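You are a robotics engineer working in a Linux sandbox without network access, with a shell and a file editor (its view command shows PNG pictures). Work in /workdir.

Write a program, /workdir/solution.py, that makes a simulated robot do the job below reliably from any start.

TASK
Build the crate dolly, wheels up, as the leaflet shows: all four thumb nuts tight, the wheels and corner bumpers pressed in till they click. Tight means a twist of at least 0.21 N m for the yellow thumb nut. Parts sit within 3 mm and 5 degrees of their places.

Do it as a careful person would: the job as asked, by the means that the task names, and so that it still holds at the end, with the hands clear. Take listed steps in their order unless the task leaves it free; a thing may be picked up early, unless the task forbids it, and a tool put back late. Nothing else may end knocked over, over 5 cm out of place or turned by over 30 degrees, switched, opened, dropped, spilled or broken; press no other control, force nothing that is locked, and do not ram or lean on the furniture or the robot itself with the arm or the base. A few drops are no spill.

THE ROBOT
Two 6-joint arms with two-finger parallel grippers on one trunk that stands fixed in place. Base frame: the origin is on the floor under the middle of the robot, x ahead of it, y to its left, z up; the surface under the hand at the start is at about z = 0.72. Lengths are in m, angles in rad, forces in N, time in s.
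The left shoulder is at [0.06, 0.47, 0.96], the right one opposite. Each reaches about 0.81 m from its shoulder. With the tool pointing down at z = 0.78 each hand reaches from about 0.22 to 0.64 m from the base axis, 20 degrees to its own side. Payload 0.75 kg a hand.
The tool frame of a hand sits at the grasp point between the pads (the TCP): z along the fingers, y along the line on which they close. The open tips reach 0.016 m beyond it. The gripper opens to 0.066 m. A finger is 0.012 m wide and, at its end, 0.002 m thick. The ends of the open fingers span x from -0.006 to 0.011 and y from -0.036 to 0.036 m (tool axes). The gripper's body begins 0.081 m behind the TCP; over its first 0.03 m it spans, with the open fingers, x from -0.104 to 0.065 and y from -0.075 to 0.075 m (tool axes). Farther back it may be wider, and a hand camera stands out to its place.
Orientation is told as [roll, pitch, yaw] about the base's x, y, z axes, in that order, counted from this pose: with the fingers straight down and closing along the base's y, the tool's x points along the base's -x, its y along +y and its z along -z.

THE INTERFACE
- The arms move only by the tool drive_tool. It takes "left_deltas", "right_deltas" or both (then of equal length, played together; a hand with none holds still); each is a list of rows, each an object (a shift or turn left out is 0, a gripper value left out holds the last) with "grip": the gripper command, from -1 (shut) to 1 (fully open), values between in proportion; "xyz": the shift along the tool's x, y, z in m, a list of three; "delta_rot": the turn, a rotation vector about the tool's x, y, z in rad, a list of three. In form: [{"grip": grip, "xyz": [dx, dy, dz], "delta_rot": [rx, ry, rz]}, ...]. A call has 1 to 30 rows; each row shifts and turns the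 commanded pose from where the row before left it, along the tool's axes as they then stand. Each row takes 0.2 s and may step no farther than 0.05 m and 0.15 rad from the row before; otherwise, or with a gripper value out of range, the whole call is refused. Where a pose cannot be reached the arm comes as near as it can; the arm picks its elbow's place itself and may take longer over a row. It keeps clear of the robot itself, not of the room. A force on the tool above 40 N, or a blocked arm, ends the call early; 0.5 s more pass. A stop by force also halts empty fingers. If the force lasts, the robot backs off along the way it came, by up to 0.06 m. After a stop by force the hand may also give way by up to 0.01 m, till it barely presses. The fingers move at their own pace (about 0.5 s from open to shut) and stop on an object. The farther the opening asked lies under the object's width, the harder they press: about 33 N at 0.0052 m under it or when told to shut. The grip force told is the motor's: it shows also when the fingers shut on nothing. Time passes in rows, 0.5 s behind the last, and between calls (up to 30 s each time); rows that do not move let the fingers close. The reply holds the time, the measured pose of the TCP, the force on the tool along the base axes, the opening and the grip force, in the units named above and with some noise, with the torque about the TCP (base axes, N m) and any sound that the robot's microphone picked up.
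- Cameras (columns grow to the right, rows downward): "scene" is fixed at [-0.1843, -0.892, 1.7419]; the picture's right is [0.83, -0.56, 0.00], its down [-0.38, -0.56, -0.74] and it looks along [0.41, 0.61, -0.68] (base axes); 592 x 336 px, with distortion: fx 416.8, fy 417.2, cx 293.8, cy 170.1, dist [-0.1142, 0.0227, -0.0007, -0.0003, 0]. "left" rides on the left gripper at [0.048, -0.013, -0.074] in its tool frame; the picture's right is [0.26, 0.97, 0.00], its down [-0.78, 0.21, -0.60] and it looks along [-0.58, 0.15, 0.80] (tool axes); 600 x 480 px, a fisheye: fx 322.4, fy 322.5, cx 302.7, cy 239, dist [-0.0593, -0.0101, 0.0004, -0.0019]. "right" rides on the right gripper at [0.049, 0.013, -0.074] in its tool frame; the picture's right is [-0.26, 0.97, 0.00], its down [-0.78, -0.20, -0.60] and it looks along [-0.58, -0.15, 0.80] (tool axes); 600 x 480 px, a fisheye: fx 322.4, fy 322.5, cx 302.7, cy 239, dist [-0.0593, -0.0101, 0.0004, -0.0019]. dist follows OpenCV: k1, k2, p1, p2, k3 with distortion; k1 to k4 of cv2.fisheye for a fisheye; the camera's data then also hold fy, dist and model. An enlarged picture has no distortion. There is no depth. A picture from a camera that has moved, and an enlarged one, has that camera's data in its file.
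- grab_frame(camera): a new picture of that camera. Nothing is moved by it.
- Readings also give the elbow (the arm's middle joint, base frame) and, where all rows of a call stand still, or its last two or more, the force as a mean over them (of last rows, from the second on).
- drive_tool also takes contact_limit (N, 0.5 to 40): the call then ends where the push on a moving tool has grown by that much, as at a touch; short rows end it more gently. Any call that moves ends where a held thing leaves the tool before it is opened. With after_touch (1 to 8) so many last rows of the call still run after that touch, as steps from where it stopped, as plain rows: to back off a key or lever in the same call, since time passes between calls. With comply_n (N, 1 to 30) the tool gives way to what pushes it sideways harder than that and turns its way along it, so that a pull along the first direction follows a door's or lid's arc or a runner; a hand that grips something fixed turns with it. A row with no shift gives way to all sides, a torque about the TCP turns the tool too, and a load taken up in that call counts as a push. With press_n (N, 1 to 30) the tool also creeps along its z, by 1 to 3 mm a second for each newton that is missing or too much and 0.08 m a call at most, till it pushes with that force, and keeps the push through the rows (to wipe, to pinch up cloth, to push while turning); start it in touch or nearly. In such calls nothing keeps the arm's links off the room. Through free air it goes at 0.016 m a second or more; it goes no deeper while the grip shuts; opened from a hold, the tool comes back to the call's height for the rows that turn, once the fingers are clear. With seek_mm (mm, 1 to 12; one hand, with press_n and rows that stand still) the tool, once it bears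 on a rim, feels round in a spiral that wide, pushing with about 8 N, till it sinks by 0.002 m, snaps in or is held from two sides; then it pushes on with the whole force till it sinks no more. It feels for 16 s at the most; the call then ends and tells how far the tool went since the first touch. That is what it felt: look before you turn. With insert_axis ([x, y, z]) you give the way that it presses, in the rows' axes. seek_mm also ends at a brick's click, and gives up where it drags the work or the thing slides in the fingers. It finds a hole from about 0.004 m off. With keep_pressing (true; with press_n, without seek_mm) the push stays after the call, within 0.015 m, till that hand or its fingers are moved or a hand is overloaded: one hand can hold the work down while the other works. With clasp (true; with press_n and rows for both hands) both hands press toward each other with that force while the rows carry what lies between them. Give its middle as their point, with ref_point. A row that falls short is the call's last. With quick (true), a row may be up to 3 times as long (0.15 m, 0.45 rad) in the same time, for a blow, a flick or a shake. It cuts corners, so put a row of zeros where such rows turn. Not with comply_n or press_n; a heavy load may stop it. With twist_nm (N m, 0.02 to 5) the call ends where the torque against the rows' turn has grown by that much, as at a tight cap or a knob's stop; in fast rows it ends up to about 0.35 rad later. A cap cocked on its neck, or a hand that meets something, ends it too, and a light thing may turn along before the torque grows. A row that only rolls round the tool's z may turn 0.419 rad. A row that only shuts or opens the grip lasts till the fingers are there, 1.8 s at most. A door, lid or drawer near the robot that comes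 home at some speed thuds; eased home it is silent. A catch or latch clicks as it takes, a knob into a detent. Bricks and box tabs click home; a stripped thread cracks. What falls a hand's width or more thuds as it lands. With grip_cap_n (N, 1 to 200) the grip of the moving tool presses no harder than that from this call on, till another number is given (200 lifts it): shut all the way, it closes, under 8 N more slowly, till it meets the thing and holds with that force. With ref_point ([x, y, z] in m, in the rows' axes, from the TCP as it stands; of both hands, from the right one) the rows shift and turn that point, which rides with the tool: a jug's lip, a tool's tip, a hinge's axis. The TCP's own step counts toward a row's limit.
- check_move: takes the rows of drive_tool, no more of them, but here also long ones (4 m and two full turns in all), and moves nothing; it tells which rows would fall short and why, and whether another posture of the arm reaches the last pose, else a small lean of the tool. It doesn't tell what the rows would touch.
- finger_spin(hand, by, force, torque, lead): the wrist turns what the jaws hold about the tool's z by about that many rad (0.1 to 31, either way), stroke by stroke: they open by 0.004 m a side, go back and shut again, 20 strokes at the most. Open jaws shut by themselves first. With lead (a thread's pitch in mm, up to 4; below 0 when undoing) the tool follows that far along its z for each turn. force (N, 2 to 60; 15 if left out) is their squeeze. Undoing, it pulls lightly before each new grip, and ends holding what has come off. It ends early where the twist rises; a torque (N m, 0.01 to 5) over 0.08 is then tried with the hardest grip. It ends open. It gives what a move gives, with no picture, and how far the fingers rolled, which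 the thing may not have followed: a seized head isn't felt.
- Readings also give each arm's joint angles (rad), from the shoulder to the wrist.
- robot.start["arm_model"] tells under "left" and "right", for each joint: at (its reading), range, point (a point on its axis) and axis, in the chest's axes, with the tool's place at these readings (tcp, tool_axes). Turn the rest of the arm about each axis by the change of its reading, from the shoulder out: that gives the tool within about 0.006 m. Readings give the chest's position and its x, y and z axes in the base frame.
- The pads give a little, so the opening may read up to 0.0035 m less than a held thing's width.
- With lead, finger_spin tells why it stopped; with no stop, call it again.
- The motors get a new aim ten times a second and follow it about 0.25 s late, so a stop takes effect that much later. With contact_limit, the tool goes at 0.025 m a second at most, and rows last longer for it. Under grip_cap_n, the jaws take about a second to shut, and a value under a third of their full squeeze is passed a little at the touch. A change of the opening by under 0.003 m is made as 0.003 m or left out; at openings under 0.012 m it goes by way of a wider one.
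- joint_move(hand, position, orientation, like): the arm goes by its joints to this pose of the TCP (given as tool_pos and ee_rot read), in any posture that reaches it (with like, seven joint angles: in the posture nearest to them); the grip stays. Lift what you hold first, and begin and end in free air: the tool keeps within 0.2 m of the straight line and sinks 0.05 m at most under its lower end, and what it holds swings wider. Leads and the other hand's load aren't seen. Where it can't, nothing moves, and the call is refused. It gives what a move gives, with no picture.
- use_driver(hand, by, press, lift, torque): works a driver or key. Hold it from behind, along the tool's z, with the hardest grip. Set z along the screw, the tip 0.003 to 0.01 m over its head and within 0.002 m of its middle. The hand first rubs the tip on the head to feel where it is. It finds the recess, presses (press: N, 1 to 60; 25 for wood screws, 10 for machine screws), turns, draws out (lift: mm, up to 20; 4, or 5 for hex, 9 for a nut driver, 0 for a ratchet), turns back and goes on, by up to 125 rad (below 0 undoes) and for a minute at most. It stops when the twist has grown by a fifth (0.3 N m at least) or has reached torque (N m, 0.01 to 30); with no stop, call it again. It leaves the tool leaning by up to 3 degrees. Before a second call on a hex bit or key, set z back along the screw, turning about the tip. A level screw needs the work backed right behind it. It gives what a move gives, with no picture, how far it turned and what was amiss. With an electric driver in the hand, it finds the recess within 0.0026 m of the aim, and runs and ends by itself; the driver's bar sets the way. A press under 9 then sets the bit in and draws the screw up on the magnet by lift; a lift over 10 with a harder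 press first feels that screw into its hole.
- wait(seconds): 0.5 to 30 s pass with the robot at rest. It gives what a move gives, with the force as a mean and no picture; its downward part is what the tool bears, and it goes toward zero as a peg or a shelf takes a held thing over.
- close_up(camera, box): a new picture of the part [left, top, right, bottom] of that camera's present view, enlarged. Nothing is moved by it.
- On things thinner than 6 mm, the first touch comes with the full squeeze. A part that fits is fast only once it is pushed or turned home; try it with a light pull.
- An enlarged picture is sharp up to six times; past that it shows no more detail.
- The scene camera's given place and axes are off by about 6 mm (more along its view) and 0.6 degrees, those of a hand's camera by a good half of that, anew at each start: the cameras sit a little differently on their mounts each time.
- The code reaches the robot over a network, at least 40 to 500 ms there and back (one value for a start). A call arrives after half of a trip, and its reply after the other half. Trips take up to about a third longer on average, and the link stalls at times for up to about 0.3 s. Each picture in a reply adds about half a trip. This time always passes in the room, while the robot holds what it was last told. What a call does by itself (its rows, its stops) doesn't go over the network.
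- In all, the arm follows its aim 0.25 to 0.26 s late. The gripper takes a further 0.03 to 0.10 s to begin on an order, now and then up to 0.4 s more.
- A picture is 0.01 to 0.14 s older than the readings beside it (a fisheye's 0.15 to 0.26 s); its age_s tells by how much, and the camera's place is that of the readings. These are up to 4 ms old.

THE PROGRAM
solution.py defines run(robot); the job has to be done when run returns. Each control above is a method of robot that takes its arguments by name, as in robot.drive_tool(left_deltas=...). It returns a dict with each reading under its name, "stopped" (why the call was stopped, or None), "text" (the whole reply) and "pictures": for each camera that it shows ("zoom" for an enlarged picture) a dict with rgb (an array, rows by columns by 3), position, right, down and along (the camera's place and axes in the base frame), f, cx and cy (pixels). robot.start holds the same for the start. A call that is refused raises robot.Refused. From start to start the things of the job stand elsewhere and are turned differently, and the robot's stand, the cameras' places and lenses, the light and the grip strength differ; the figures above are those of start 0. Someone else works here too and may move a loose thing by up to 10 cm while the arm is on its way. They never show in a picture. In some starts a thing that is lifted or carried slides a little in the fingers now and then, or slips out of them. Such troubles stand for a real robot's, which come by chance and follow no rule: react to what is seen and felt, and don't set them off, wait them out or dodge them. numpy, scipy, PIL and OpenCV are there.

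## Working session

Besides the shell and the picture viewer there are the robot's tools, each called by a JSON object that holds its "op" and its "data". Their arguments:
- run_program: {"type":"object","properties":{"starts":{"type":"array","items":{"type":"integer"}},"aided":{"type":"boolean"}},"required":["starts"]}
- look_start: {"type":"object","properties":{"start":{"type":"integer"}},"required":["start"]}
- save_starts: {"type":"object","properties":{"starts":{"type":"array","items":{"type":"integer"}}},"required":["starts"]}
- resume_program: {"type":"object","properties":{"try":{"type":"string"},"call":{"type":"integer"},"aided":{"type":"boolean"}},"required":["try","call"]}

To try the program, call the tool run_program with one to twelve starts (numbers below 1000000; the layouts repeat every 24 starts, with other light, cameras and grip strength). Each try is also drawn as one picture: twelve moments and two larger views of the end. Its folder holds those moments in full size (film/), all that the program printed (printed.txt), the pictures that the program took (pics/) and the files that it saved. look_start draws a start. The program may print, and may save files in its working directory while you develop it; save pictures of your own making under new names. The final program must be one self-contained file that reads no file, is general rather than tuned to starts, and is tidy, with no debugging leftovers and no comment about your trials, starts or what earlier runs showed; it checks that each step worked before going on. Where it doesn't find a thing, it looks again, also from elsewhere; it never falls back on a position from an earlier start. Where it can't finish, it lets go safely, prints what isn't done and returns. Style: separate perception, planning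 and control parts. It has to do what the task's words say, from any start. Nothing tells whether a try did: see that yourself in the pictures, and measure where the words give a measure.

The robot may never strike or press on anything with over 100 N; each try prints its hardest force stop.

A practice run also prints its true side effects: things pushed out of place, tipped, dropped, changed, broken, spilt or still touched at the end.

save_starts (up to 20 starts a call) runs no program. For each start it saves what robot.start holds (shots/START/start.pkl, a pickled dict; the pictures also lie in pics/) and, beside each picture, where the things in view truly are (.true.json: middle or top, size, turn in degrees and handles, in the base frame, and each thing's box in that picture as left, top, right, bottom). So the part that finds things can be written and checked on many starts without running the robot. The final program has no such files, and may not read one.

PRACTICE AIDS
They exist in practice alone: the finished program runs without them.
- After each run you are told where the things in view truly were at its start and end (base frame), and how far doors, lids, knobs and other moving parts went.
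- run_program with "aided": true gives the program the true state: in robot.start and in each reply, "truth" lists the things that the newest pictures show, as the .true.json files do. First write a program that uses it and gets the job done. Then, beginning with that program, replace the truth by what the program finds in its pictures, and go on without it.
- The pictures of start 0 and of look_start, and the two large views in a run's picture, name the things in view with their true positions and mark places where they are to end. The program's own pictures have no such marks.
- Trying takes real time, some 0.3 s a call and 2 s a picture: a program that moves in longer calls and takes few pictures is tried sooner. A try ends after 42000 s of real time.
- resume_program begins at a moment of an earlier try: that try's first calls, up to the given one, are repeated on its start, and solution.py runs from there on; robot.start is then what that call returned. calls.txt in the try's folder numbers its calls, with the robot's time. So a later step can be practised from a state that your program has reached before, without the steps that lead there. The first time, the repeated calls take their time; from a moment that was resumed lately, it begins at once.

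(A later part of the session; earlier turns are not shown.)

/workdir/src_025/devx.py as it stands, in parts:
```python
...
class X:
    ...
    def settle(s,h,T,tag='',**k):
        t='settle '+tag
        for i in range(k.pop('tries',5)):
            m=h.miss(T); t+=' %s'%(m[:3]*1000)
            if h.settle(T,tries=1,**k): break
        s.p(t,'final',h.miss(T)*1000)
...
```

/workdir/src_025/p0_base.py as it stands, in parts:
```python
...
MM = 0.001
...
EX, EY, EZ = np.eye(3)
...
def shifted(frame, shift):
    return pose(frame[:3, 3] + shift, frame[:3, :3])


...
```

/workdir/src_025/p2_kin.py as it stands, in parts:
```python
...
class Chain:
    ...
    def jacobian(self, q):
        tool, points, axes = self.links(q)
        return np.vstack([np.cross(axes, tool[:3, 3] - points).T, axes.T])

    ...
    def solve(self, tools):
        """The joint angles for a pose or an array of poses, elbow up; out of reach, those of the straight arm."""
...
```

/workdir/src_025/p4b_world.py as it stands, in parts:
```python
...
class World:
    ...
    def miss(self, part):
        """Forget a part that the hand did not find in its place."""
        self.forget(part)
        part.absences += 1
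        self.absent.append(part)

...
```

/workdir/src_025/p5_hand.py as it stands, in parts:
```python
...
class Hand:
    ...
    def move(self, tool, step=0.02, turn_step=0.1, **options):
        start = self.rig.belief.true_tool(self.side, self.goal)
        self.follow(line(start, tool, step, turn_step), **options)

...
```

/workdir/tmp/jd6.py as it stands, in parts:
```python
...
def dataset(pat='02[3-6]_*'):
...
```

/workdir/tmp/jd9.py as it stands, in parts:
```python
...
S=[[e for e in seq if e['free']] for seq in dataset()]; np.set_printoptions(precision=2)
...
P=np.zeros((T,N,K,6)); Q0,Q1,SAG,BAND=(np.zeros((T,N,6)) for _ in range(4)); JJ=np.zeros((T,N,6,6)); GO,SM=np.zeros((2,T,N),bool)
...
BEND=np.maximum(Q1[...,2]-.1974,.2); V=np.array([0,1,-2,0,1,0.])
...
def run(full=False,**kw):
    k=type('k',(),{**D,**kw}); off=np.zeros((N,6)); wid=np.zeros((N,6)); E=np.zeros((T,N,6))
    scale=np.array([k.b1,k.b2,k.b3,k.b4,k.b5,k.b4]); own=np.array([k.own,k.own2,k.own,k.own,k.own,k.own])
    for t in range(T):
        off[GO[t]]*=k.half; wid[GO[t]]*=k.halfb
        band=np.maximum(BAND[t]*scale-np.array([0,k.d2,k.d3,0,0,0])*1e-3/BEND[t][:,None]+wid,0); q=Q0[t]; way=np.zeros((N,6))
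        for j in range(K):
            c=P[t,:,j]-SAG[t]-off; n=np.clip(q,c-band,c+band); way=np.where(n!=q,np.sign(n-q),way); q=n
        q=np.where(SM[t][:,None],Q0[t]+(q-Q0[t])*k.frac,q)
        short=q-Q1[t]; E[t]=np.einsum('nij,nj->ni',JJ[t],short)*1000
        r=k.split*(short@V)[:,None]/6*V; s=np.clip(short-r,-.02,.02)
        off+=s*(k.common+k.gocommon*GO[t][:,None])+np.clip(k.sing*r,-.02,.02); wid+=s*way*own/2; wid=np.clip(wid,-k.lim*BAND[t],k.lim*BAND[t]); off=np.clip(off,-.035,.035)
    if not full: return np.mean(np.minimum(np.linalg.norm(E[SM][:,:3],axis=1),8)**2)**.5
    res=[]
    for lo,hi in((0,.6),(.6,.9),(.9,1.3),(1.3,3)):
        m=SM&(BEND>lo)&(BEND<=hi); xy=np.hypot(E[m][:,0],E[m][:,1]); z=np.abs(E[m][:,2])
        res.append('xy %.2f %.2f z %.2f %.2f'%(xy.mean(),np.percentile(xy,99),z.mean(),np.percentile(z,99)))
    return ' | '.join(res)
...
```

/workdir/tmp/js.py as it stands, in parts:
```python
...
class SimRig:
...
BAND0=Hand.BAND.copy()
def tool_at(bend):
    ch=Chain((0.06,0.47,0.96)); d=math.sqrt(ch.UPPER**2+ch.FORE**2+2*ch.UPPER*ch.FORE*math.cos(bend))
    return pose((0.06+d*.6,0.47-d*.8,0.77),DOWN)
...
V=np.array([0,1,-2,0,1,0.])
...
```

```bash
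cd /workdir; cat src/p8_plan.py
```

```text
from p7_room import *
from p5_hand import *
from collections import Counter, namedtuple
# ======================================================================
# Planning: poses and ways for the hands
# ======================================================================

HOVER = 45 * MM
LONGEST = 0.597
MOST_ROLL = {"brace": 0.65, "nut": 0.4}


def strain(chain, tools, slack=0.0):
    """How awkward each pose is for the arm; endless where the arm cannot take it."""
    q, stretch = chain.solve(tools), chain.stretch(tools)
    lean = np.arccos(np.clip(-tools[..., 2, 2], -1, 1))
    cost = ((lean / (30 * DEG)) ** 2 + 0.5 * q[..., 3] ** 2 + 1.5 * ramp(stretch, 0.575, LONGEST)
            + ramp(stretch, 0.26, 0.18) + ramp(np.abs(q[..., 5]), 2.2, 2.9)
            + ramp(q[..., 4], 0.6, 0.3) + ramp(q[..., 4], 1.9, 2.1))
    hovering = np.linalg.norm(chain.wrist(tools) + HOVER * EZ, axis=-1)
    possible = (chain.allows(q, 0.06 - 12 * slack) & (np.maximum(stretch, hovering - 3 * MM) < LONGEST + slack)
                & (np.abs(q[..., 3]) < 1.7 + 25 * slack) & (lean < 66 * DEG + 25 * slack))
    return np.where(possible, cost, np.inf)


def pose_costs(hand, kind, tools, fingers, relief, slack=0.0):
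    """The cost of coming straight down to each of these poses; the slack eases the limits."""
    level = np.abs(tools[..., 2, 1]) < MOST_ROLL.get(kind, 0.25) + 20 * slack
    costs = np.where(level, strain(hand.chain, tools, slack), np.inf)
    left = np.isfinite(costs)
    gaps = relief.gaps(tools[left], BODY_POINTS[hand.side], Relief.WIDE)
    costs[left] += np.where(gaps < 9 * MM - 1.5 * slack, np.inf, 2 * ramp(gaps, 22 * MM, 9 * MM))
    left = np.isfinite(costs)
    costs[left] += relief.crowding(tools[left], fingers, 0.5 * MM - slack)
    return costs


def grip_costs(hand, kind, frame, relief, grips=None, slack=0.0, turns=SYMMETRIES):
    """For a part at this pose: the cost of each grip (rows) in each turn about the part (columns)."""
    grips = grips or GRIPS[kind]
    tools = frame @ turns[kind] @ np.array([grip.tool for grip in grips])[:, None]
    costs = np.empty(tools.shape[:2])
    for width in {grip.width for grip in grips}:
        rows = [k for k, grip in enumerate(grips) if grip.width == width]
        costs[rows] = pose_costs(hand, kind, tools[rows], grips[rows[0]].fingers, relief, slack)
    return costs + [[grip.cost] for grip in grips]


def place_costs(hand, kind, world, place, relief, grips=None, slack=0.0):
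    """The grip costs at a seat or a spot; over a corner of the deck the camera sees most from the inner side."""
    costs = grip_costs(hand, kind, world.carrier_frame(place.carrier) @ place.local, relief, grips, slack)
    if kind == "bumper" and isinstance(place, Seat):
        costs += 0.8 * (1 + SYMMETRIES[kind][:, :2, 0] @ unit(np.sign(place.local[:2, 3])))
    return costs


def within_reach(chain, tool):
    """The pose, drawn towards the shoulder if it is too far out."""
    return shifted(tool, -unit(chain.wrist(tool)) * max(0, chain.stretch(tool) - LONGEST - 3 * MM))


def hand_points(hand):
    """In the tool's axes: points on the hand and on what it holds."""
    load = [carry(hand.load.local, PART_POINTS[hand.load.kind])] if hand.load else []
    return np.vstack([finger_points(hand.width), BODY_POINTS[hand.side], *load])


def route(hand, start, goal, relief):
    """Poses that take the hand and its load from start to goal, no higher than they must be; or None."""
    chain = hand.chain
    first, last = chain.solve(start), chain.solve(goal)
    count = math.ceil(max(np.abs(last - first).max() / 0.11, np.linalg.norm(goal[:3, 3] - start[:3, 3]) / 0.03, 1))
    shares = np.linspace(0, 1, count + 1)
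    points, margin = hand_points(hand), 28 * MM if hand.load and hand.load.kind == "brace" else 14 * MM
    for bow in (0, 0.06, 0.12, -0.06):
        tools = np.array([chain.forward(first + share * (last - first)) for share in shares])
        tools[:, :3, 3] = np.linspace(start[:3, 3], goal[:3, 3], count + 1)
        tools[:, 0, 3] -= bow * np.sin(math.pi * shares)
        lacks = np.maximum(margin - relief.gaps(tools, points, Relief.WIDE), 0)
        rises = [lacks[max(0, k - 2):k + 3].max() for k in range(count + 1)]
        tools = [within_reach(chain, shifted(tool, rise * EZ)) for tool, rise in zip(tools, rises)]
        tools = [*line(start, tools[0], 0.02)[:-1], *tools, *line(tools[-1], goal, 0.015)]
        q = chain.solve(np.array(tools))
        if max(rises) < 0.16 and chain.allows(q, -0.05).all() and np.abs(np.diff(q, axis=0)).max() < 0.5:
            return tools


def viewpoint(hand, point, distance=0.24, swing=0.0):
    """A pose from which the hand's camera has the point in plain view; or None."""
    away = point - hand.chain.shoulder
    for pitch in range(0, 41, 10):
        tool = tool_pose((0.5 * math.atan2(away[1], away[0]) + swing) / DEG, pitch)
        tool[:3, 3] = point - tool[:3, :3] @ (distance * about_y(-20 * DEG)[:, 2] + hand.mount[:3, 3])
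        if hand.chain.stretch(tool) < 0.59 and hand.chain.allows(hand.chain.solve(tool), 0.1):
            return tool


# ======================================================================
# Planning: where the deck stands while the hands work on it
# ======================================================================

BLOCK_EDGE = BLOCK_X + BLOCK_HALF[0]
HOME = tuple(DECK_HOME[:2, 3])
NEAR_STATION = 12 * MM
STATIONS = [(x * MM, y * MM) for x in (40, 18, -50, -72, -94, -135) for y in range(-55, 56, 11)]


def lifted_deck(station, tilt):
    """On the mat: the deck's pose with its near edge raised."""
    return pose((station[0] + DECK_HALF[0], station[1], 0), about_y(tilt)) @ pose((-DECK_HALF[0], 0, DECK_THICKNESS))


def resting_deck(station):
    """On the mat: the deck lies flat, or with its near part on the braces' blocks, or wholly on them."""
    if station[0] < BLOCK_EDGE:
        return pose((*station, BLOCK_HEIGHT + SLAB))
    rise = (BLOCK_HEIGHT + SLAB - DECK_THICKNESS) * (station[0] - DECK_HALF[0] < BLOCK_EDGE)
    return lifted_deck(station, rise / (station[0] + DECK_HALF[0] - BLOCK_EDGE))


def clearances(points, start, end, extent):
    """How far the deck stays from these points of the mat, at each moment of its way between two stations."""
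    offsets = points[:, None, :2] - np.linspace(start, end, 12)
    return np.maximum(extent[0] - offsets, offsets - extent[1]).max(-1).min(0)


def peg_hold(hand, pitch):
    """On the deck: the tool round the near peg on its side."""
    return tool_pose(0, pitch, (-PEG_X, math.copysign(PEG_Y, hand.chain.shoulder[1]), 2 * MM))


def clear_of_trunk(hand, tool):
    x, _, z = carry(tool, BODY_POINTS[hand.side]).T
    return np.maximum(x - TRUNK_FRONT, z - TRUNK_TOP).min() > 6 * MM


def peg_pitch(hands, decks):
    """A pitch with which these hands can hold their pegs with the deck at these poses; or None."""
    for pitch in (8, 0, -8, -15, -22):
        tools = [(hand, deck @ peg_hold(hand, pitch)) for hand in hands for deck in decks]
        if all(clear_of_trunk(hand, tool) and strain(hand.chain, tool, 2 * MM) < np.inf for hand, tool in tools):
            return pitch


def unease(hands, seat, mat, station):
    """How hard the work on a seat is with the deck at this station."""
    if seat.is_handle:
        return 0.0 if distance(station, HOME) < NEAR_STATION else np.inf
    deck = mat @ resting_deck(station)
    tools = deck @ seat.local @ PLAIN_GRIPS[seat.kind]
    cost = min(strain(hand.chain, tools).min() + 1.5 * (seat.local[1, 3] * hand.chain.shoulder[1] < 0)
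               for hand in hands.values())
    if seat.kind == "nut":
        tools = deck @ seat.local @ SPINNING_POSES
        cost = 0.5 * min(cost, 1.5) + min(strain(hand.chain, tools).min() for hand in hands.values())
    overhang = BLOCK_EDGE - station[0] - seat.local[0, 3]
    if overhang > 0.055:
        return np.inf if seat.kind in ("nut", "wheel") else cost + 0.4
    return 0.7 * cost + 0.3 * (overhang > 0.01) if seat.kind == "wheel" else cost


# ======================================================================
# Planning: the next step of the job
# ======================================================================

Carry = namedtuple("Carry", "cost hand part grip turn seat spot")
Fasten = namedtuple("Fasten", "cost hand seat tool peg_pitch")
Nudge = namedtuple("Nudge", "cost hand part start end")
Shift = namedtuple("Shift", "station pitch")
Spot = namedtuple("Spot", "carrier local plain", defaults=[False])

PRESS_OPENINGS = {"wheel": 22 * MM, "bumper": 0.0}


def spinning_pose(yaw):
    """From the nut's underside: the pads round the nut, and the middle of the wrist on its axis."""
    return tool_pose(yaw, math.asin(TIP_MIDDLE / (Chain.HAND + TIP)) / DEG, (0, 0, 5.5 * MM))


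def pressing_poses(kind):
    """From the part's origin, in the deck's axes: the fingertips' lowest corners on its top."""
    top = BUMPER_HEIGHT if kind == "bumper" else math.sqrt(WHEEL_RADIUS ** 2 - (PRESS_OPENINGS[kind] / 2) ** 2)
    yaws = range(0, 360, 10) if kind == "bumper" else [base + yaw for base in (0, 180) for yaw in range(-30, 31, 10)]
    tools = [(tool_pose(yaw, pitch, (0, 0, top)), pitch) for yaw in yaws for pitch in range(-24, 49, 6)]
    return np.array([shifted(tool, -4.9 * MM * np.sign(pitch) * tool[:3, 0]) for tool, pitch in tools])


def make_spots(kind):
    """Places where a part may be put down for a while; the plain ones lie in a grid on the mat."""
    if kind == "brace":
        return ([Spot("deck", pose(millimetres((-12, y, 4)))) for y in (-90, -65, -40, 0, 40, 65, 90)]
                + [Spot("deck", pose(millimetres((-116, 0, 0))))]
                + [Spot("mat", pose(millimetres((0, y, 0)), about_z(math.pi / 2))) for y in (-385, -245, 245, 385)])
    spots = [Spot("mat", pose((x * MM, y * MM, AXLE_REACH * (kind == "wheel")), about_z(yaw * DEG)), True)
             for x in range(-140, 141, 40) for y in range(-385, 386, 55)
             for yaw in range(0, 360, 45 if kind == "fork" else 360)]
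    if kind == "wheel":
        spots += [Spot("mat", pose((*middle, WHEEL_RADIUS), about_z(math.pi / 2) @ Z_TO_X)) for middle in CHOCKS]
        return spots + [Spot("deck", pose((-14 * MM, y * MM, WHEEL_RADIUS), Z_TO_X)) for y in (-60, -20, 20, 60)]
    if kind == "fork":
        return spots + [Spot("deck", pose(millimetres((-14, y, 4)), about_z(yaw)))
                        for y in (-100, -50, 0, 50, 100) for yaw in (0, math.pi)]
    return spots + [Spot("deck", pose(millimetres((-109, y, 0)))) for y in (-75, -25, 25, 75)]


def side_spots(kind, radius):
    """Places where a round part may stand on its rim, halfway through being turned over."""
    return [Spot("mat", pose((x * MM, y * MM, radius), about_z(yaw * DEG) @ Z_TO_X) @ pose(-MIDDLES[kind]), True)
            for x in (-110, -30, 50) for y in range(-385, 386, 55) for yaw in range(0, 360, 45)]


SPOTS = {kind: make_spots(kind) for kind in KINDS}
SIDE_SPOTS = {"nut": side_spots("nut", 14.7 * MM), "bumper": side_spots("bumper", 18 * MM)}
SPINNING_POSES = np.array([spinning_pose(yaw) for yaw in range(0, 360, 30)])
PRESSING_POSES = {kind: pressing_poses(kind) for kind in PRESS_OPENINGS}


def cheapest(steps):
    return min((step for step in steps if step and step.cost < np.inf), key=lambda step: step.cost, default=None)


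class Planner:
    """Chooses each step anew from the state of the world; what has failed before costs more."""

    EXTRA_CARRY, SKEWED, EASY, HOPELESS = 3.5, 5.0, 1.8, 16.0
    MOST_REGRIPS, MOST_NUDGES = 4, 14

    def __init__(self, hands, world):
        self.hands, self.world = hands, world
        self.failures = Counter()
        self.target, self.nudges, self.impasses, self.may_improvise = None, 0, 0, False

    @property
    def slack(self):
        return min(self.impasses, 3) * MM

    def relent(self):
        """With no step in sight: forgive what has failed, and allow grips with less room."""
        self.impasses += 1
        self.may_improvise = self.impasses > 1
        self.failures.clear()
        self.world.absent.clear()
        for part in self.world.loose():
            part.regrips = 0

    def blame(self, step):
        if isinstance(step, Carry):
            row = GRIPS[step.part.kind].index(step.grip)
            self.failures.update([(step.part, row), (step.part, row, step.turn), (step.seat, row)])
        elif isinstance(step, Fasten):
            self.failures[step.seat, step.hand] += 1
        elif isinstance(step, Shift):
            self.failures[step.station,] += 1
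            self.target = None

    @property
    def station(self):
        return tuple((inverse(self.world.mat) @ self.world.deck)[:2, 3])

    def pick_costs(self, hand, part, relief):
        costs = grip_costs(hand, part.kind, self.world.frame(part), relief, slack=self.slack, turns=PICK_TURNS)
        costs[:, len(SYMMETRIES[part.kind]):] += self.SKEWED
        for key, count in self.failures.items():
            if key[0] is part:
                costs[key[1:]] += count
        return costs

    def seat_costs(self, hand, seat, relief):
        """The cost of each grip at this seat; far seats go first, as parts on the near ones would be in the way."""
        costs = place_costs(hand, seat.kind, self.world, seat, relief, slack=self.slack).min(1)
        costs += (seat.local[0, 3] < 0) * (3 if seat.kind == "wheel" else 1)
        return costs + [self.failures[seat, row] for row in range(len(costs))]

    def carry(self, hand, part, picks, puts, seat=None, spot=None):
        picks = picks[:, :len(SYMMETRIES["brace"])] if seat and seat.kind == "brace" else picks
        totals = picks.min(1) + puts
        best = totals.argmin()
        return Carry(totals[best] + 2 * ramp(part.score, 0.7, 0.4), hand, part, GRIPS[part.kind][best],
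                     picks[best].argmin(), seat, spot)

    def free_spots(self, kind, spots, relief, way):
        """Of these spots, those with room for such a part, off this way of the deck."""
        def cost(spot):
            points = carry(spot.local, PART_POINTS[kind])[:, :2]
            if spot.carrier == "deck":
                return max(0, (np.abs(points) - DECK_HALF).max()) / (30 * MM)
            fits = (np.abs(points) < MAT_HALF - 4 * MM).all() and clearances(points, *way, extent).min() > 25 * MM
            return 1.0 * (spot.plain and kind == "wheel") if fits else np.inf

        extent, points = self.extent(), PART_POINTS[kind]
        spots = [spot for spot in spots if cost(spot) < np.inf]
        frames = np.array([self.world.carrier_frame(spot.carrier) @ spot.local for spot in spots]).reshape(-1, 4, 4)
        costs = relief.crowding(frames, points, (-3 if kind == "wheel" else -0.7) * MM) + [*map(cost, spots)]
        costs += 4 * (relief.gaps(frames, points, Relief.WIDE) < -5 * MM) * [spot.carrier == "mat" for spot in spots]
        return [(spot, frame, cost) for spot, frame, cost in zip(spots, frames, costs) if cost < np.inf]

    def put_down(self, part, relief, onward, way):
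        """The best carry to a free spot, counting what comes after; or else a step that turns the part over."""
        if part.kind == "fork" and part.local[2, 2] < 0.5:
            return self.tip_over(part, relief)
        return (self.carry_to_spot(part, SPOTS[part.kind], 48 if part.kind == "fork" else 12, relief, onward, way)
                or self.carry_to_spot(part, SIDE_SPOTS.get(part.kind, ()), 64, relief, onward, way))

    def carry_to_spot(self, part, spots, count, relief, onward, way):
        spots, steps, known = self.free_spots(part.kind, spots, relief, way), [], {}
        for hand in self.hands.values():
            picks = self.pick_costs(hand, part, relief)
            for k in self.promising(hand, spots, count) if picks.min() < np.inf else ():
                spot, frame, crowding = spots[k]
                if k not in known:
                    known[k] = {h: grip_costs(h, part.kind, frame, relief).min(1) for h in self.hands.values()}
                steps.append(self.carry(hand, part, picks, known[k][hand] + crowding + onward(known[k]), spot=spot))
        return cheapest(steps)

    def promising(self, hand, spots, count):
        """The special spots, and of the plain ones some in easy reach of this hand and some between the hands."""
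        places = np.array([frame[:2, 3] for _, frame, _ in spots]).reshape(-1, 2)
        crowding = 0.1 * np.array([cost for _, _, cost in spots])
        reaches = {h: np.linalg.norm(places - h.chain.shoulder[:2], axis=1) for h in self.hands.values()}
        return {*(k for k, (spot, _, _) in enumerate(spots) if not spot.plain),
                *np.argsort(np.abs(reaches[hand] - 0.42) + crowding)[:count],
                *np.argsort(np.max(list(reaches.values()), axis=0) + crowding)[:count // 2]}

    def nudge(self, part, relief, pushes):
        """The best of these pushes with the shut fingers, each given by its cost, its point and its way."""
        steps, crowded = [], Relief(self.world)
        for cost, point, way in pushes if self.nudges < self.MOST_NUDGES else ():
            tips = point + np.outer((-9 * MM, 22 * MM), unit(way * (1, 1, 0)))
            tools = np.array([[tool_pose(yaw, pitch, end) for end in tips]
                              for yaw in range(0, 360, 20) for pitch in range(0, 41, 10)])
            for hand in self.hands.values():
                costs = pose_costs(hand, part.kind, tools, finger_points(0), relief).sum(1)
                costs += 5 * (crowded.gaps(tools[:, 0], finger_points(0), Relief.TIGHT) < 0)
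                start, end = inverse(self.world.frame(part)) @ tools[costs.argmin()]
                steps.append(Nudge(2 * self.EXTRA_CARRY + cost + costs.min(), hand, part, start, end))
        return cheapest(steps)

    def tip_over(self, fork, relief):
        """A push that tips a fork over which lies on its side or on its cheeks."""
        frame = self.world.frame(fork)
        if abs(frame[2, 0]) > 0.7:
            pushes = [((math.copysign(9.3, frame[2, 0]), -32, 3), -frame[:3, 2])]
        else:
            pushes = [((16.3 * side, -10, 7), -side * frame[:3, 0]) for side in (1, -1)]
        return self.nudge(fork, relief, [(0, carry(frame, millimetres(point)), way) for point, way in pushes])

    def shove(self, part):
        """A push on the top of a part that takes it towards more room on the mat."""
        relief, points = Relief(self.world, [part]), carry(self.world.frame(part), PART_POINTS[part.kind])
        level = points[:, 2].max() - min(0.45 * np.ptp(points[:, 2]), 14 * MM)
        top, pushes = points[points[:, 2] > level], []
        middle = np.r_[top[:, :2].mean(0), level]
        for way in circle(1, 0, 12):
            moved = points + 22 * MM * way
            cost = -relief.gaps(np.eye(4), moved, Relief.ROOMY) / (3 * MM) + 5 * (1 - self.world.over_mat(moved).mean())
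            pushes.append((cost, middle + ((top - middle) @ way).min() * way, way))
        return self.nudge(part, relief, pushes)

    def spot_for_load(self, hand):
        """The nearest spot at which the hand can put down what it holds, as it holds it; or None."""
        relief, part = Relief(self.world), hand.load
        grips = [Grip(inverse(part.local), hand.width)]
        for spots in (SPOTS[part.kind], SIDE_SPOTS.get(part.kind, ())):
            step = cheapest(Carry(grip_costs(hand, part.kind, frame, relief, grips).min() + crowding
                                  + 5 * distance(frame[:3, 3], hand.tool[:3, 3]), hand, part, grips[0], 0, None, spot)
                            for spot, frame, crowding in self.free_spots(part.kind, spots, relief, (self.station,) * 2))
            if step:
                return step

    def put_away(self, part, way):
        def onward(costs):
            return 0.5 * min(cost.min() for cost in costs.values()) if part.kind != "brace" else 0

        return self.put_down(part, Relief(self.world, [part]), onward, way)

    def robbery(self, part, seat):
        """The cost of taking a part across the deck from a side that needs it."""
        side = np.sign(part.local[1, 3])
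        needed = sum(other.kind == part.kind and not other.part and other.local[1, 3] * side > 0
                     for other in self.world.seats)
        spare = sum(other.local[1, 3] * side > 0 for other in self.world.loose(part.kind)) - needed
        return 1.5 * self.EXTRA_CARRY * (part.carrier == "mat" and seat.local[1, 3] * side < 0 and spare < 1)

    def bring(self, parts, seats):
        """The best carry of one of these parts towards one of these seats: straight there, or by way of a new grip."""
        options = []
        for part in parts:
            relief = Relief(self.world, [part])
            puts = {hand: {seat: self.seat_costs(hand, seat, relief) for seat in seats} for hand in self.hands.values()}
            steps = []
            for hand in self.hands.values():
                picks = self.pick_costs(hand, part, relief)
                steps += [self.carry(hand, part, picks, costs + self.robbery(part, seat), seat)
                          for seat, costs in puts[hand].items()]
            onward = {hand: np.min([costs + self.robbery(part, seat) for seat, costs in puts[hand].items()], axis=0)
                      for hand in puts}
            options.append((part, relief, onward, cheapest(steps)))
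        direct = cheapest(option[3] for option in options)
        if direct and direct.cost < 2 * self.EXTRA_CARRY:
            return direct
        return cheapest([direct] + [self.put_down(
            part, relief, lambda costs: self.EXTRA_CARRY + min((costs[h] + puts[h]).min() for h in puts),
            (self.station,) * 2) for part, relief, puts, _ in options if part.regrips < self.MOST_REGRIPS])

    def spin(self, hand, seat):
        """Turning a nut, best with the other hand on a peg that is far enough from it."""
        costs = strain(hand.chain, self.world.deck @ seat.local @ SPINNING_POSES)
        apart = seat.local[1, 3] * hand.chain.shoulder[1] > 0
        pitch = peg_pitch([hand.other], [self.world.deck]) if apart and self.failures[seat, hand] < 2 else None
        return Fasten(costs.min() + (pitch is None) + self.failures[seat, hand], hand, seat, None, pitch)

    def press(self, hand, seat):
        """Pressing a part home, best so that the push does not load the weak joint of the forearm."""
        poses, fingers = PRESSING_POSES[seat.kind], finger_points(PRESS_OPENINGS[seat.kind])
        tools = self.world.deck @ pose(seat.local[:3, 3]) @ poses
        costs = pose_costs(hand, seat.kind, tools, fingers, Relief(self.world, [seat.part]))
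        for k in np.flatnonzero(np.isfinite(costs)):
            costs[k] += (hand.chain.jacobian(hand.chain.solve(tools[k]))[2, 3] / 0.015) ** 2
        return Fasten(costs.min() + self.failures[seat, hand], hand, seat, poses[costs.argmin()], None)

    def fasten(self, seat):
        return cheapest((self.spin if seat.kind == "nut" else self.press)(hand, seat) for hand in self.hands.values())

    def blocks(self, part, seat):
        """Whether a loose part lies on a seat or close to it."""
        points = carry(self.world.deck @ seat.local, PART_POINTS[seat.kind])
        return part.carrier == "deck" and self.world.body(part).distance(points).min() < 4 * MM

    def work(self, seats):
        """The best step on these seats with the deck where it is; what lies in their way goes first."""
        empty = [seat for seat in seats if not seat.part]
        for part in self.world.loose():
            if any(self.blocks(part, seat) for seat in seats) and part.regrips < self.MOST_REGRIPS:
                step = empty and part.kind == empty[0].kind and self.bring([part], empty)
                step = step or self.put_away(part, (self.station,) * 2)
                if step and step.cost < self.HOPELESS:
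                    return step
        step = cheapest(self.fasten(seat) for seat in seats if seat.part)
        return step or (self.bring(self.world.loose(empty[0].kind), empty) if empty else None)

    def extent(self):
        """The corners of the deck with the loose parts that ride on it."""
        points = np.vstack([-DECK_HALF, DECK_HALF, *(carry(part.local, PART_POINTS[part.kind])[:, :2]
                                                     for part in self.world.loose() if part.carrier == "deck")])
        return points.min(0), points.max(0)

    def in_the_way(self, station):
        """The parts on the mat that the deck would come too close to, and those that it would take out of reach."""
        def hinders(part):
            if part.carrier == "deck":
                return self.reaches(part, self.station) and not self.reaches(part, station)
            gaps = clearances(carry(part.local, PART_POINTS[part.kind]), self.station, station, extent)
            return gaps.min() < min(14 * MM, gaps[0] - 1 * MM)

        extent = self.extent()
        return [part for part in self.world.loose() if hinders(part)]

    def shifting_pitch(self, station):
        return peg_pitch(self.hands.values(), (self.world.deck, self.world.mat @ resting_deck(station)))

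    def worth(self, station, stages):
        """How much of the job can be done in its order at this station, less what it takes to get there."""
        worth = -2.0 * len(self.in_the_way(station)) - 6 * np.abs(np.subtract(station, HOME)).sum()
        for seats in stages:
            costs = np.array([unease(self.hands, seat, self.world.mat, station) for seat in seats])
            worth += np.maximum(3 - costs, 0).sum()
            if costs.max() > self.EASY:
                break
        return worth

    def shift(self, station, parts):
        """The next step that takes the deck to this station, with these parts in its way."""
        self.target = station
        if not parts:
            return Shift(station, self.shifting_pitch(station))
        if all(part.regrips < self.MOST_REGRIPS for part in parts):
            return cheapest(self.put_away(part, (self.station, station)) for part in parts)

    def reaches(self, part, station):
        """Whether a hand can get at a part that rides on the deck, with the deck at this station."""
        frame = self.world.mat @ resting_deck(station) @ part.local
        tools = frame @ SYMMETRIES[part.kind][:, None] @ np.array([grip.tool for grip in GRIPS[part.kind]])
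        return any(np.isfinite(strain(hand.chain, tools)[np.abs(tools[..., 2, 1]) < 0.25]).any()
                   for hand in self.hands.values())

    def can_shift(self, station):
        return distance(station, self.station) > NEAR_STATION and self.shifting_pitch(station) is not None

    def move_deck(self, stages, helps):
        """The next step that takes the deck to the best of the stations that help; or None."""
        stations = [station for station in STATIONS
                    if self.failures[station,] < 2 and helps(station) and self.can_shift(station)]
        stuck = {part for part in self.world.loose() if part.regrips >= self.MOST_REGRIPS}
        for station in sorted(stations, key=lambda station: -self.worth(station, stages)):
            parts = self.in_the_way(station)
            step = stuck.isdisjoint(parts) and self.shift(station, parts)
            if step:
                return step
            stuck.update(parts if stuck.isdisjoint(parts) else ())
        self.target = None

    def is_stuck(self, part):
        relief = Relief(self.world, [part])
        return all(self.pick_costs(hand, part, relief).min() == np.inf for hand in self.hands.values())

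    def make_room(self, part):
        """A step that takes a close neighbour away from this part; or None."""
        points = carry(self.world.frame(part), PART_POINTS[part.kind])
        return cheapest(self.put_away(other, (self.station,) * 2) for other in self.world.loose()
                        if other is not part and self.world.body(other).distance(points).min() < 25 * MM)

    def improvise(self, stages):
        """Once for each impasse, and each time in another way: change something, so that a step may open up."""
        def serves(station):
            return any(unease(self.hands, seat, self.world.mat, station) < self.EASY for seat in stages[0])

        if not self.may_improvise:
            return None
        self.may_improvise = False
        needed, stuck = self.world.loose(stages[0][0].kind), list(filter(self.is_stuck, self.world.loose()))
        parts = [part for part in needed if part in stuck] or stuck or needed
        remedies = [lambda: cheapest(map(self.make_room, parts)), lambda: cheapest(map(self.shove, parts)),
                    lambda: self.move_deck(stages, serves)]
        return next(filter(None, (remedies[(self.impasses + 1 + k) % 3]() for k in range(3))), None)

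    def next_step(self, stages):
        """The next step towards the open seats, given stage by stage; or None if there is none."""
        def eases_work(station):
            return any(unease(self.hands, seat, self.world.mat, station) < min(self.EASY - 0.2, cost - 0.4)
                       for seat, cost in costs.items())

        def fetches_part(station):
            return any(self.reaches(part, station) and not self.reaches(part, self.station)
                       for part in self.world.loose(stages[0][0].kind) if part.carrier == "deck")

        step = self.target and self.can_shift(self.target) and self.shift(self.target, self.in_the_way(self.target))
        if step:
            return step
        self.target = None
        costs = {seat: unease(self.hands, seat, self.world.mat, self.station) for seat in stages[0]}
        return (self.work([seat for seat in stages[0] if costs[seat] < self.EASY])
                or self.move_deck(stages, eases_work)
                or self.work([seat for seat in stages[0] if costs[seat] < np.inf])
                or self.move_deck(stages, fetches_part)
                or self.improvise(stages))
```

```bash
cd /workdir/tmp; cat > jd12.py <<'EOF'
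from jd9 import *
# Cartesian residual without learning, at moves in which all of j2 (and j3) moved
res=np.full((T,N,6),np.nan)
for i,seq in enumerate(S):
    for t,e in enumerate(seq):
        p=e['path']; dq=e['q1']-e['q0']
        q=Q0[t,i]; way=np.zeros(6)
        for j in range(K):
            c=P[t,i,j]-SAG[t,i]; n=np.clip(q,c-BAND[t,i],c+BAND[t,i]); way=np.where(n!=q,np.sign(n-q),way); q=n
        if abs(dq[1])>.004 and way[1]: res[t,i]=e['J']@(q-e['q1'])*1000
print('std',np.nanstd(res,(0,1)),'mean',np.nanmean(res,(0,1)),'per-hand mean std',np.nanmean(res,0).std(0))
res=np.clip(res,-12,12); res0=res-np.nanmean(res,(0,1))
for lag in(1,2,4,8,16,32,64,128):
    print(lag,np.nanmean(res0[lag:]*res0[:-lag],(0,1))/np.nanvar(res0,(0,1)))
for a in range(0,400,50): print(a,np.nanstd(res[a:a+50],(0,1)))
i=[k for k,s in enumerate(S) if s[0]['run']=='026_start118' and s[0]['side']=='left'][0]
for t in range(0,len(S[i]),14):
    print(S[i][t]['n'],np.nanmean(res[t:t+14,i],0),'%.2f'%BEND[t:t+14,i].mean())
EOF
python3 jd12.py 2>/dev/null
```

```text
std [1.63 1.58 2.8  4.35 4.52 3.86] mean [ 0.31 -0.21  0.46  0.42 -0.75  0.1 ] per-hand mean std [0.83 0.74 1.3  2.02 2.02 1.56]
1 [0.64 0.63 0.69 0.53 0.42 0.46]
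2 [0.57 0.55 0.59 0.47 0.34 0.37]
4 [0.54 0.52 0.55 0.44 0.32 0.36]
8 [0.54 0.51 0.58 0.42 0.3  0.36]
16 [0.52 0.48 0.5  0.4  0.29 0.34]
32 [0.48 0.44 0.43 0.35 0.25 0.29]
64 [0.42 0.35 0.29 0.27 0.23 0.25]
128 [0.31 0.2  0.09 0.21 0.17 0.16]
0 [1.19 1.39 2.   4.16 3.89 3.12]
50 [1.39 1.39 2.24 4.22 4.19 3.33]
100 [1.58 1.49 2.26 4.03 4.04 3.6 ]
150 [1.69 1.55 2.73 4.13 4.06 4.2 ]
200 [1.85 1.7  3.29 4.29 4.57 4.23]
250 [1.95 1.72 3.34 4.45 4.74 4.15]
300 [1.78 1.85 3.23 4.12 4.28 4.12]
350 [1.69 1.84 2.99 3.95 4.57 4.45]
3 [ 0.29 -0.45 -0.78 -0.89 -1.06  0.99] 1.37
78 [ 0.58 -1.36 -0.65 -0.6  -0.49  0.96] 1.18
123 [ 1.16 -0.75 -0.61 -1.22 -0.69  1.88] 1.25
144 [-0.02 -1.09 -0.8   1.66  1.27  1.65] 1.31
213 [ 0.21 -1.79 -0.28 -0.58 -2.91  1.71] 0.84
311 [-0.43 -2.1  -1.34  1.19  0.62  2.95] 1.53
338 [-0.78 -2.91 -0.74  0.72 -0.58  2.74] 1.68
477 [-0.31 -1.44 -3.13  4.66  0.72  4.73] 0.95
497 [ 0.67 -1.47 -2.18  0.24 -1.58  1.59] 0.69
515 [ 0.3  -2.53 -1.56  0.84 -3.6   3.92] 0.80
538 [-0.07 -1.01 -2.89  4.02  2.96  2.48] 1.35
564 [ 0.42 -1.76 -3.28  4.59  1.58  1.2 ] 1.20
585 [ 0.21 -2.09 -2.01  2.26  1.19  3.11] 1.12
621 [ 0.02 -2.24 -3.5   4.22  1.92  4.79] 1.12
659 [-0.01 -3.29 -0.06  3.15  0.73  2.08] 1.47
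842 [ 1.27 -3.72 -0.76  1.82 -0.75  1.92] 1.14
892 [ 0.99 -3.59 -1.94  2.66  1.39  2.08] 0.43
925 [ 0.5  -2.98 -1.32  3.37  2.63  2.5 ] 0.39
945 [ 0.23 -2.7  -3.33  5.57  4.29  0.4 ] 0.38
970 [ 2.05 -2.31 -0.23  2.94 -1.74 -0.65] 0.41
993 [ 2.47 -1.83 -1.16  3.66 -0.72 -2.43] 0.72
1083 [ 1.57 -0.45 -1.96  6.68 -0.99 -6.43] 1.15
1110 [ 2.54 -0.64 -1.56  6.56  0.47 -4.67] 0.93
1131 [ 0.14  0.56 -2.5   4.4   0.3   0.17] 1.50
1162 [ 0.58 -0.77 -0.87 -0.3   1.1   0.63] 0.93
1228 [ 0.33  0.46 -1.66 -1.    2.43  0.18] 1.20
1295 [-0.49  1.39 -1.94 -1.34 -4.45  0.92] 1.69
1370 [-0.09  0.41 -0.5   0.35  0.82 -1.13] 1.23
```

```bash
cd /workdir/tmp; cat > jd13.py <<'EOF'
from jd9 import *
JI=np.linalg.pinv(JJ); RS=np.zeros((T,N),bool); full=dataset()
for i,seq in enumerate(full):
    t=0; flag=False
    for a,e in zip([None]+seq,seq):
        if a is not None and np.abs(a['path'][-1]-e['path'][0]).max()>1e-6: flag=True
        if e['free']: RS[t,i]=flag; flag=False; t+=1
D=dict(common=.4,own=.22,split=.75,sing=.4,half=.6,halfb=.6,frac=.85,gc=0,gr=0,gs=0,lim=.035)
def run(full=False,**kw):
    k=type('k',(),{**D,**kw}); off=np.zeros((N,6)); wid=np.zeros((N,6)); E=np.zeros((T,N,6)); X=np.zeros((N,6)); g=np.repeat([k.gc,k.gr],3)
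    for t in range(T):
        off[GO[t]]*=k.half; wid[GO[t]]*=k.halfb; X[RS[t]]=0
        band=np.maximum(BAND[t]+wid,0); q=Q0[t]; way=np.zeros((N,6)); xo=np.einsum('nij,nj->ni',JI[t],X)
        for j in range(K):
            c=P[t,:,j]-SAG[t]-off-xo; n=np.clip(q,c-band,c+band); way=np.where(n!=q,np.sign(n-q),way); q=n
        q=np.where(SM[t][:,None],Q0[t]+(q-Q0[t])*k.frac,q)
        short=q-Q1[t]; E[t]=np.einsum('nij,nj->ni',JJ[t],short)*1000
        r=k.split*(short@V)[:,None]/6*V; s=np.clip(short-r,-.02,.02)
        X+=g*np.clip(E[t]/1000,-.006,.006)
        off+=s*k.common+np.clip(k.sing*r,-.02,.02); wid+=s*way*k.own/2; wid=np.clip(wid,-BAND[t],BAND[t]); off=np.clip(off,-k.lim,k.lim)
    if not full: return np.mean(np.minimum(np.linalg.norm(E[SM][:,:3],axis=1),8)**2)**.5
    res=['all %.3f'%np.mean(np.minimum(np.linalg.norm(E[~SM&(Q1[...,2]>0)][:,:3],axis=1),8)**2)**.5]
    for lo,hi in((0,.6),(.6,.9),(1.3,3)):
        m=SM&(BEND>lo)&(BEND<=hi); xy=np.hypot(E[m][:,0],E[m][:,1]); z=np.abs(E[m][:,2])
        res.append('xy %.2f %.2f z %.2f %.2f'%(xy.mean(),np.percentile(xy,99),z.mean(),np.percentile(z,99)))
    return ' | '.join(res)
for kw in [{},dict(gc=.05),dict(gc=.1),dict(gc=.1,gr=.05),dict(gc=.1,common=.3,sing=.2),dict(gc=.15,common=.3,sing=.15),dict(gc=.15,common=.3,sing=.15,half=.4,halfb=.4),dict(gc=.2,common=.25,sing=0),dict(gc=.15,common=.3,sing=0,split=.6),dict(gc=.1,common=.35,sing=0,split=.5),dict(gc=.15,common=.2,split=0),dict(gc=.1,common=.25,split=0),dict(gc=.1,common=.25,split=0,own=.12)]:
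    print('%.3f'%run(**kw),run(True,**kw),kw)
EOF
python3 jd13.py
```

```text
1.753 all 2.734 | xy 1.10 4.11 z 1.44 6.10 | xy 1.00 3.49 z 1.03 4.13 | xy 0.94 3.11 z 0.70 2.99 {}
1.707 all 2.567 | xy 1.03 3.32 z 1.37 6.11 | xy 1.00 3.45 z 1.03 4.20 | xy 0.91 2.92 z 0.65 2.67 {'gc': 0.05}
1.714 all 2.543 | xy 1.04 3.43 z 1.38 6.29 | xy 1.00 3.42 z 1.04 4.30 | xy 0.90 2.89 z 0.64 2.56 {'gc': 0.1}
1.707 all 2.540 | xy 1.03 3.42 z 1.38 6.29 | xy 1.00 3.35 z 1.03 4.23 | xy 0.90 2.86 z 0.64 2.56 {'gc': 0.1, 'gr': 0.05}
1.699 all 2.508 | xy 1.01 3.43 z 1.33 5.61 | xy 1.00 3.49 z 1.03 4.18 | xy 0.92 2.99 z 0.65 2.51 {'gc': 0.1, 'common': 0.3, 'sing': 0.2}
1.711 all 2.508 | xy 1.02 3.45 z 1.35 5.82 | xy 1.01 3.51 z 1.03 4.20 | xy 0.92 3.03 z 0.64 2.49 {'gc': 0.15, 'common': 0.3, 'sing': 0.15}
1.708 all 2.503 | xy 1.02 3.38 z 1.35 5.80 | xy 1.01 3.49 z 1.04 4.22 | xy 0.91 2.96 z 0.64 2.45 {'gc': 0.15, 'common': 0.3, 'sing': 0.15, 'half': 0.4, 'halfb': 0.4}
1.741 all 2.515 | xy 1.03 3.45 z 1.36 5.59 | xy 1.03 3.60 z 1.06 4.33 | xy 0.94 3.04 z 0.65 2.49 {'gc': 0.2, 'common': 0.25, 'sing': 0}
1.728 all 2.514 | xy 1.03 3.48 z 1.36 5.79 | xy 1.02 3.54 z 1.05 4.34 | xy 0.93 3.06 z 0.64 2.52 {'gc': 0.15, 'common': 0.3, 'sing': 0, 'split': 0.6}
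1.725 all 2.529 | xy 1.03 3.56 z 1.36 5.78 | xy 1.02 3.51 z 1.04 4.31 | xy 0.93 3.03 z 0.65 2.61 {'gc': 0.1, 'common': 0.35, 'sing': 0, 'split': 0.5}
1.748 all 2.519 | xy 1.06 3.44 z 1.37 5.72 | xy 1.03 3.69 z 1.08 4.42 | xy 0.92 3.08 z 0.66 2.63 {'gc': 0.15, 'common': 0.2, 'split': 0}
1.744 all 2.528 | xy 1.06 3.57 z 1.38 5.84 | xy 1.02 3.66 z 1.07 4.25 | xy 0.92 3.11 z 0.67 2.63 {'gc': 0.1, 'common': 0.25, 'split': 0}
1.715 all 2.507 | xy 1.03 3.39 z 1.34 5.61 | xy 1.00 3.68 z 1.04 4.23 | xy 0.92 3.03 z 0.66 2.69 {'gc': 0.1, 'common': 0.25, 'split': 0, 'own': 0.12}
```

```bash
cd /workdir/tmp; cat > js2.py <<'EOF'
from js import *
import js
def trial(cls,bend,n=250):
    M=[];F=[];C=[]
    for k in range(n):
        rng=np.random.default_rng(k); t=tool_at(bend); r=SimRig(rng,shifted(t,.03*EZ),cls); h=r.hand
        r.off=r.off+r.ch.solve(shifted(t,rng.standard_normal(3)*1e-3))-r.ch.solve(t)
        h.move(t,step=.008); gs=rng.standard_normal((8,3))
        for rep in range(5):
            g=shifted(t,gs[rep]*.5e-3+EZ*.004*(rep%2)); h.move(g,step=.004); r.log=[]; c=r.calls
            try: h.settle(g,within=.9*MM,turn_within=.015,tries=3)
            except Trouble: pass
            M+=[np.linalg.norm(x[:3,3]-g[:3,3])*1e3 for x in r.log]; F.append(np.linalg.norm(h.miss(g)[:3])*1e3); C.append(r.calls-c)
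    return 'miss %s final %s calls %.2f'%(np.percentile(M,[50,90,99,99.8]),np.percentile(F,[50,90,99]),np.mean(C))
def variant(gc=.1,common=.25,own=.12,lim=.6,split=0,bs=1):
    class H(Hand):
        drift=np.zeros(3); BAND=BAND0*bs
        def aim(self,q): return shifted(super().aim(q),self.drift)
        def learn_lag(self):
            short=self.goal-self.q; self.drift=self.drift+gc*np.clip(self.chain.jacobian(self.q)[:3]@short,-.006,.006); s=np.clip(short-split*V*(V@short)/6,-.02,.02)
            off,wid=self.trim.mean(0),(self.trim[1]-self.trim[0])/2
            off=np.clip(off+common*s,-.035,.035); band=BAND0[0]+BAND0[1]*.8
            wid=np.clip(wid+own/2*s*self.way,-lim*band,lim*band)
            self.trim=np.array([off-wid,off+wid]); self.goal=self.q
    return H
bend=float(sys.argv[1]); print(bend,'now',trial(Hand,bend))
for kw in eval(sys.argv[2]): print(trial(variant(**kw),bend),kw,flush=True)
EOF
V='[{},dict(own=.25),dict(own=.25,common=.3,split=.5),dict(own=.4,common=.3,split=.5),dict(own=.25,common=.3,split=.5,bs=(1,.9,.75,1,.7,1))]'; (python3 js2.py .5 "$V" >o1.txt & python3 js2.py 1.2 "$V" > o2.txt; wait); cat o1.txt o2.txt
```

```text
0.5 now miss [1.59 4.06 7.15 8.65] final [0.84 3.24 7.22] calls 2.08
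miss [1.54 3.5  6.45 7.66] final [0.85 2.87 5.94] calls 2.10 {}
miss [1.48 3.58 6.51 8.2 ] final [0.84 2.87 5.83] calls 2.10 {'own': 0.25}
miss [1.44 3.33 5.86 8.11] final [0.83 2.58 5.15] calls 2.09 {'own': 0.25, 'common': 0.3, 'split': 0.5}
miss [1.43 3.44 6.2  8.89] final [0.82 2.63 5.49] calls 2.05 {'own': 0.4, 'common': 0.3, 'split': 0.5}
miss [1.4  3.26 6.   7.54] final [0.82 2.49 5.2 ] calls 2.02 {'own': 0.25, 'common': 0.3, 'split': 0.5, 'bs': (1, 0.9, 0.75, 1, 0.7, 1)}
1.2 now miss [1.11 2.18 3.59 4.61] final [0.74 1.46 2.93] calls 1.65
miss [1.16 2.34 3.99 5.33] final [0.73 1.55 3.05] calls 1.78 {}
miss [1.11 2.24 3.74 4.69] final [0.72 1.4  3.09] calls 1.65 {'own': 0.25}
miss [1.13 2.17 3.81 4.69] final [0.72 1.46 2.64] calls 1.68 {'own': 0.25, 'common': 0.3, 'split': 0.5}
miss [1.1  2.15 3.62 4.5 ] final [0.73 1.44 3.02] calls 1.65 {'own': 0.4, 'common': 0.3, 'split': 0.5}
miss [1.12 2.16 3.54 4.29] final [0.74 1.47 2.88] calls 1.76 {'own': 0.25, 'common': 0.3, 'split': 0.5, 'bs': (1, 0.9, 0.75, 1, 0.7, 1)}
```

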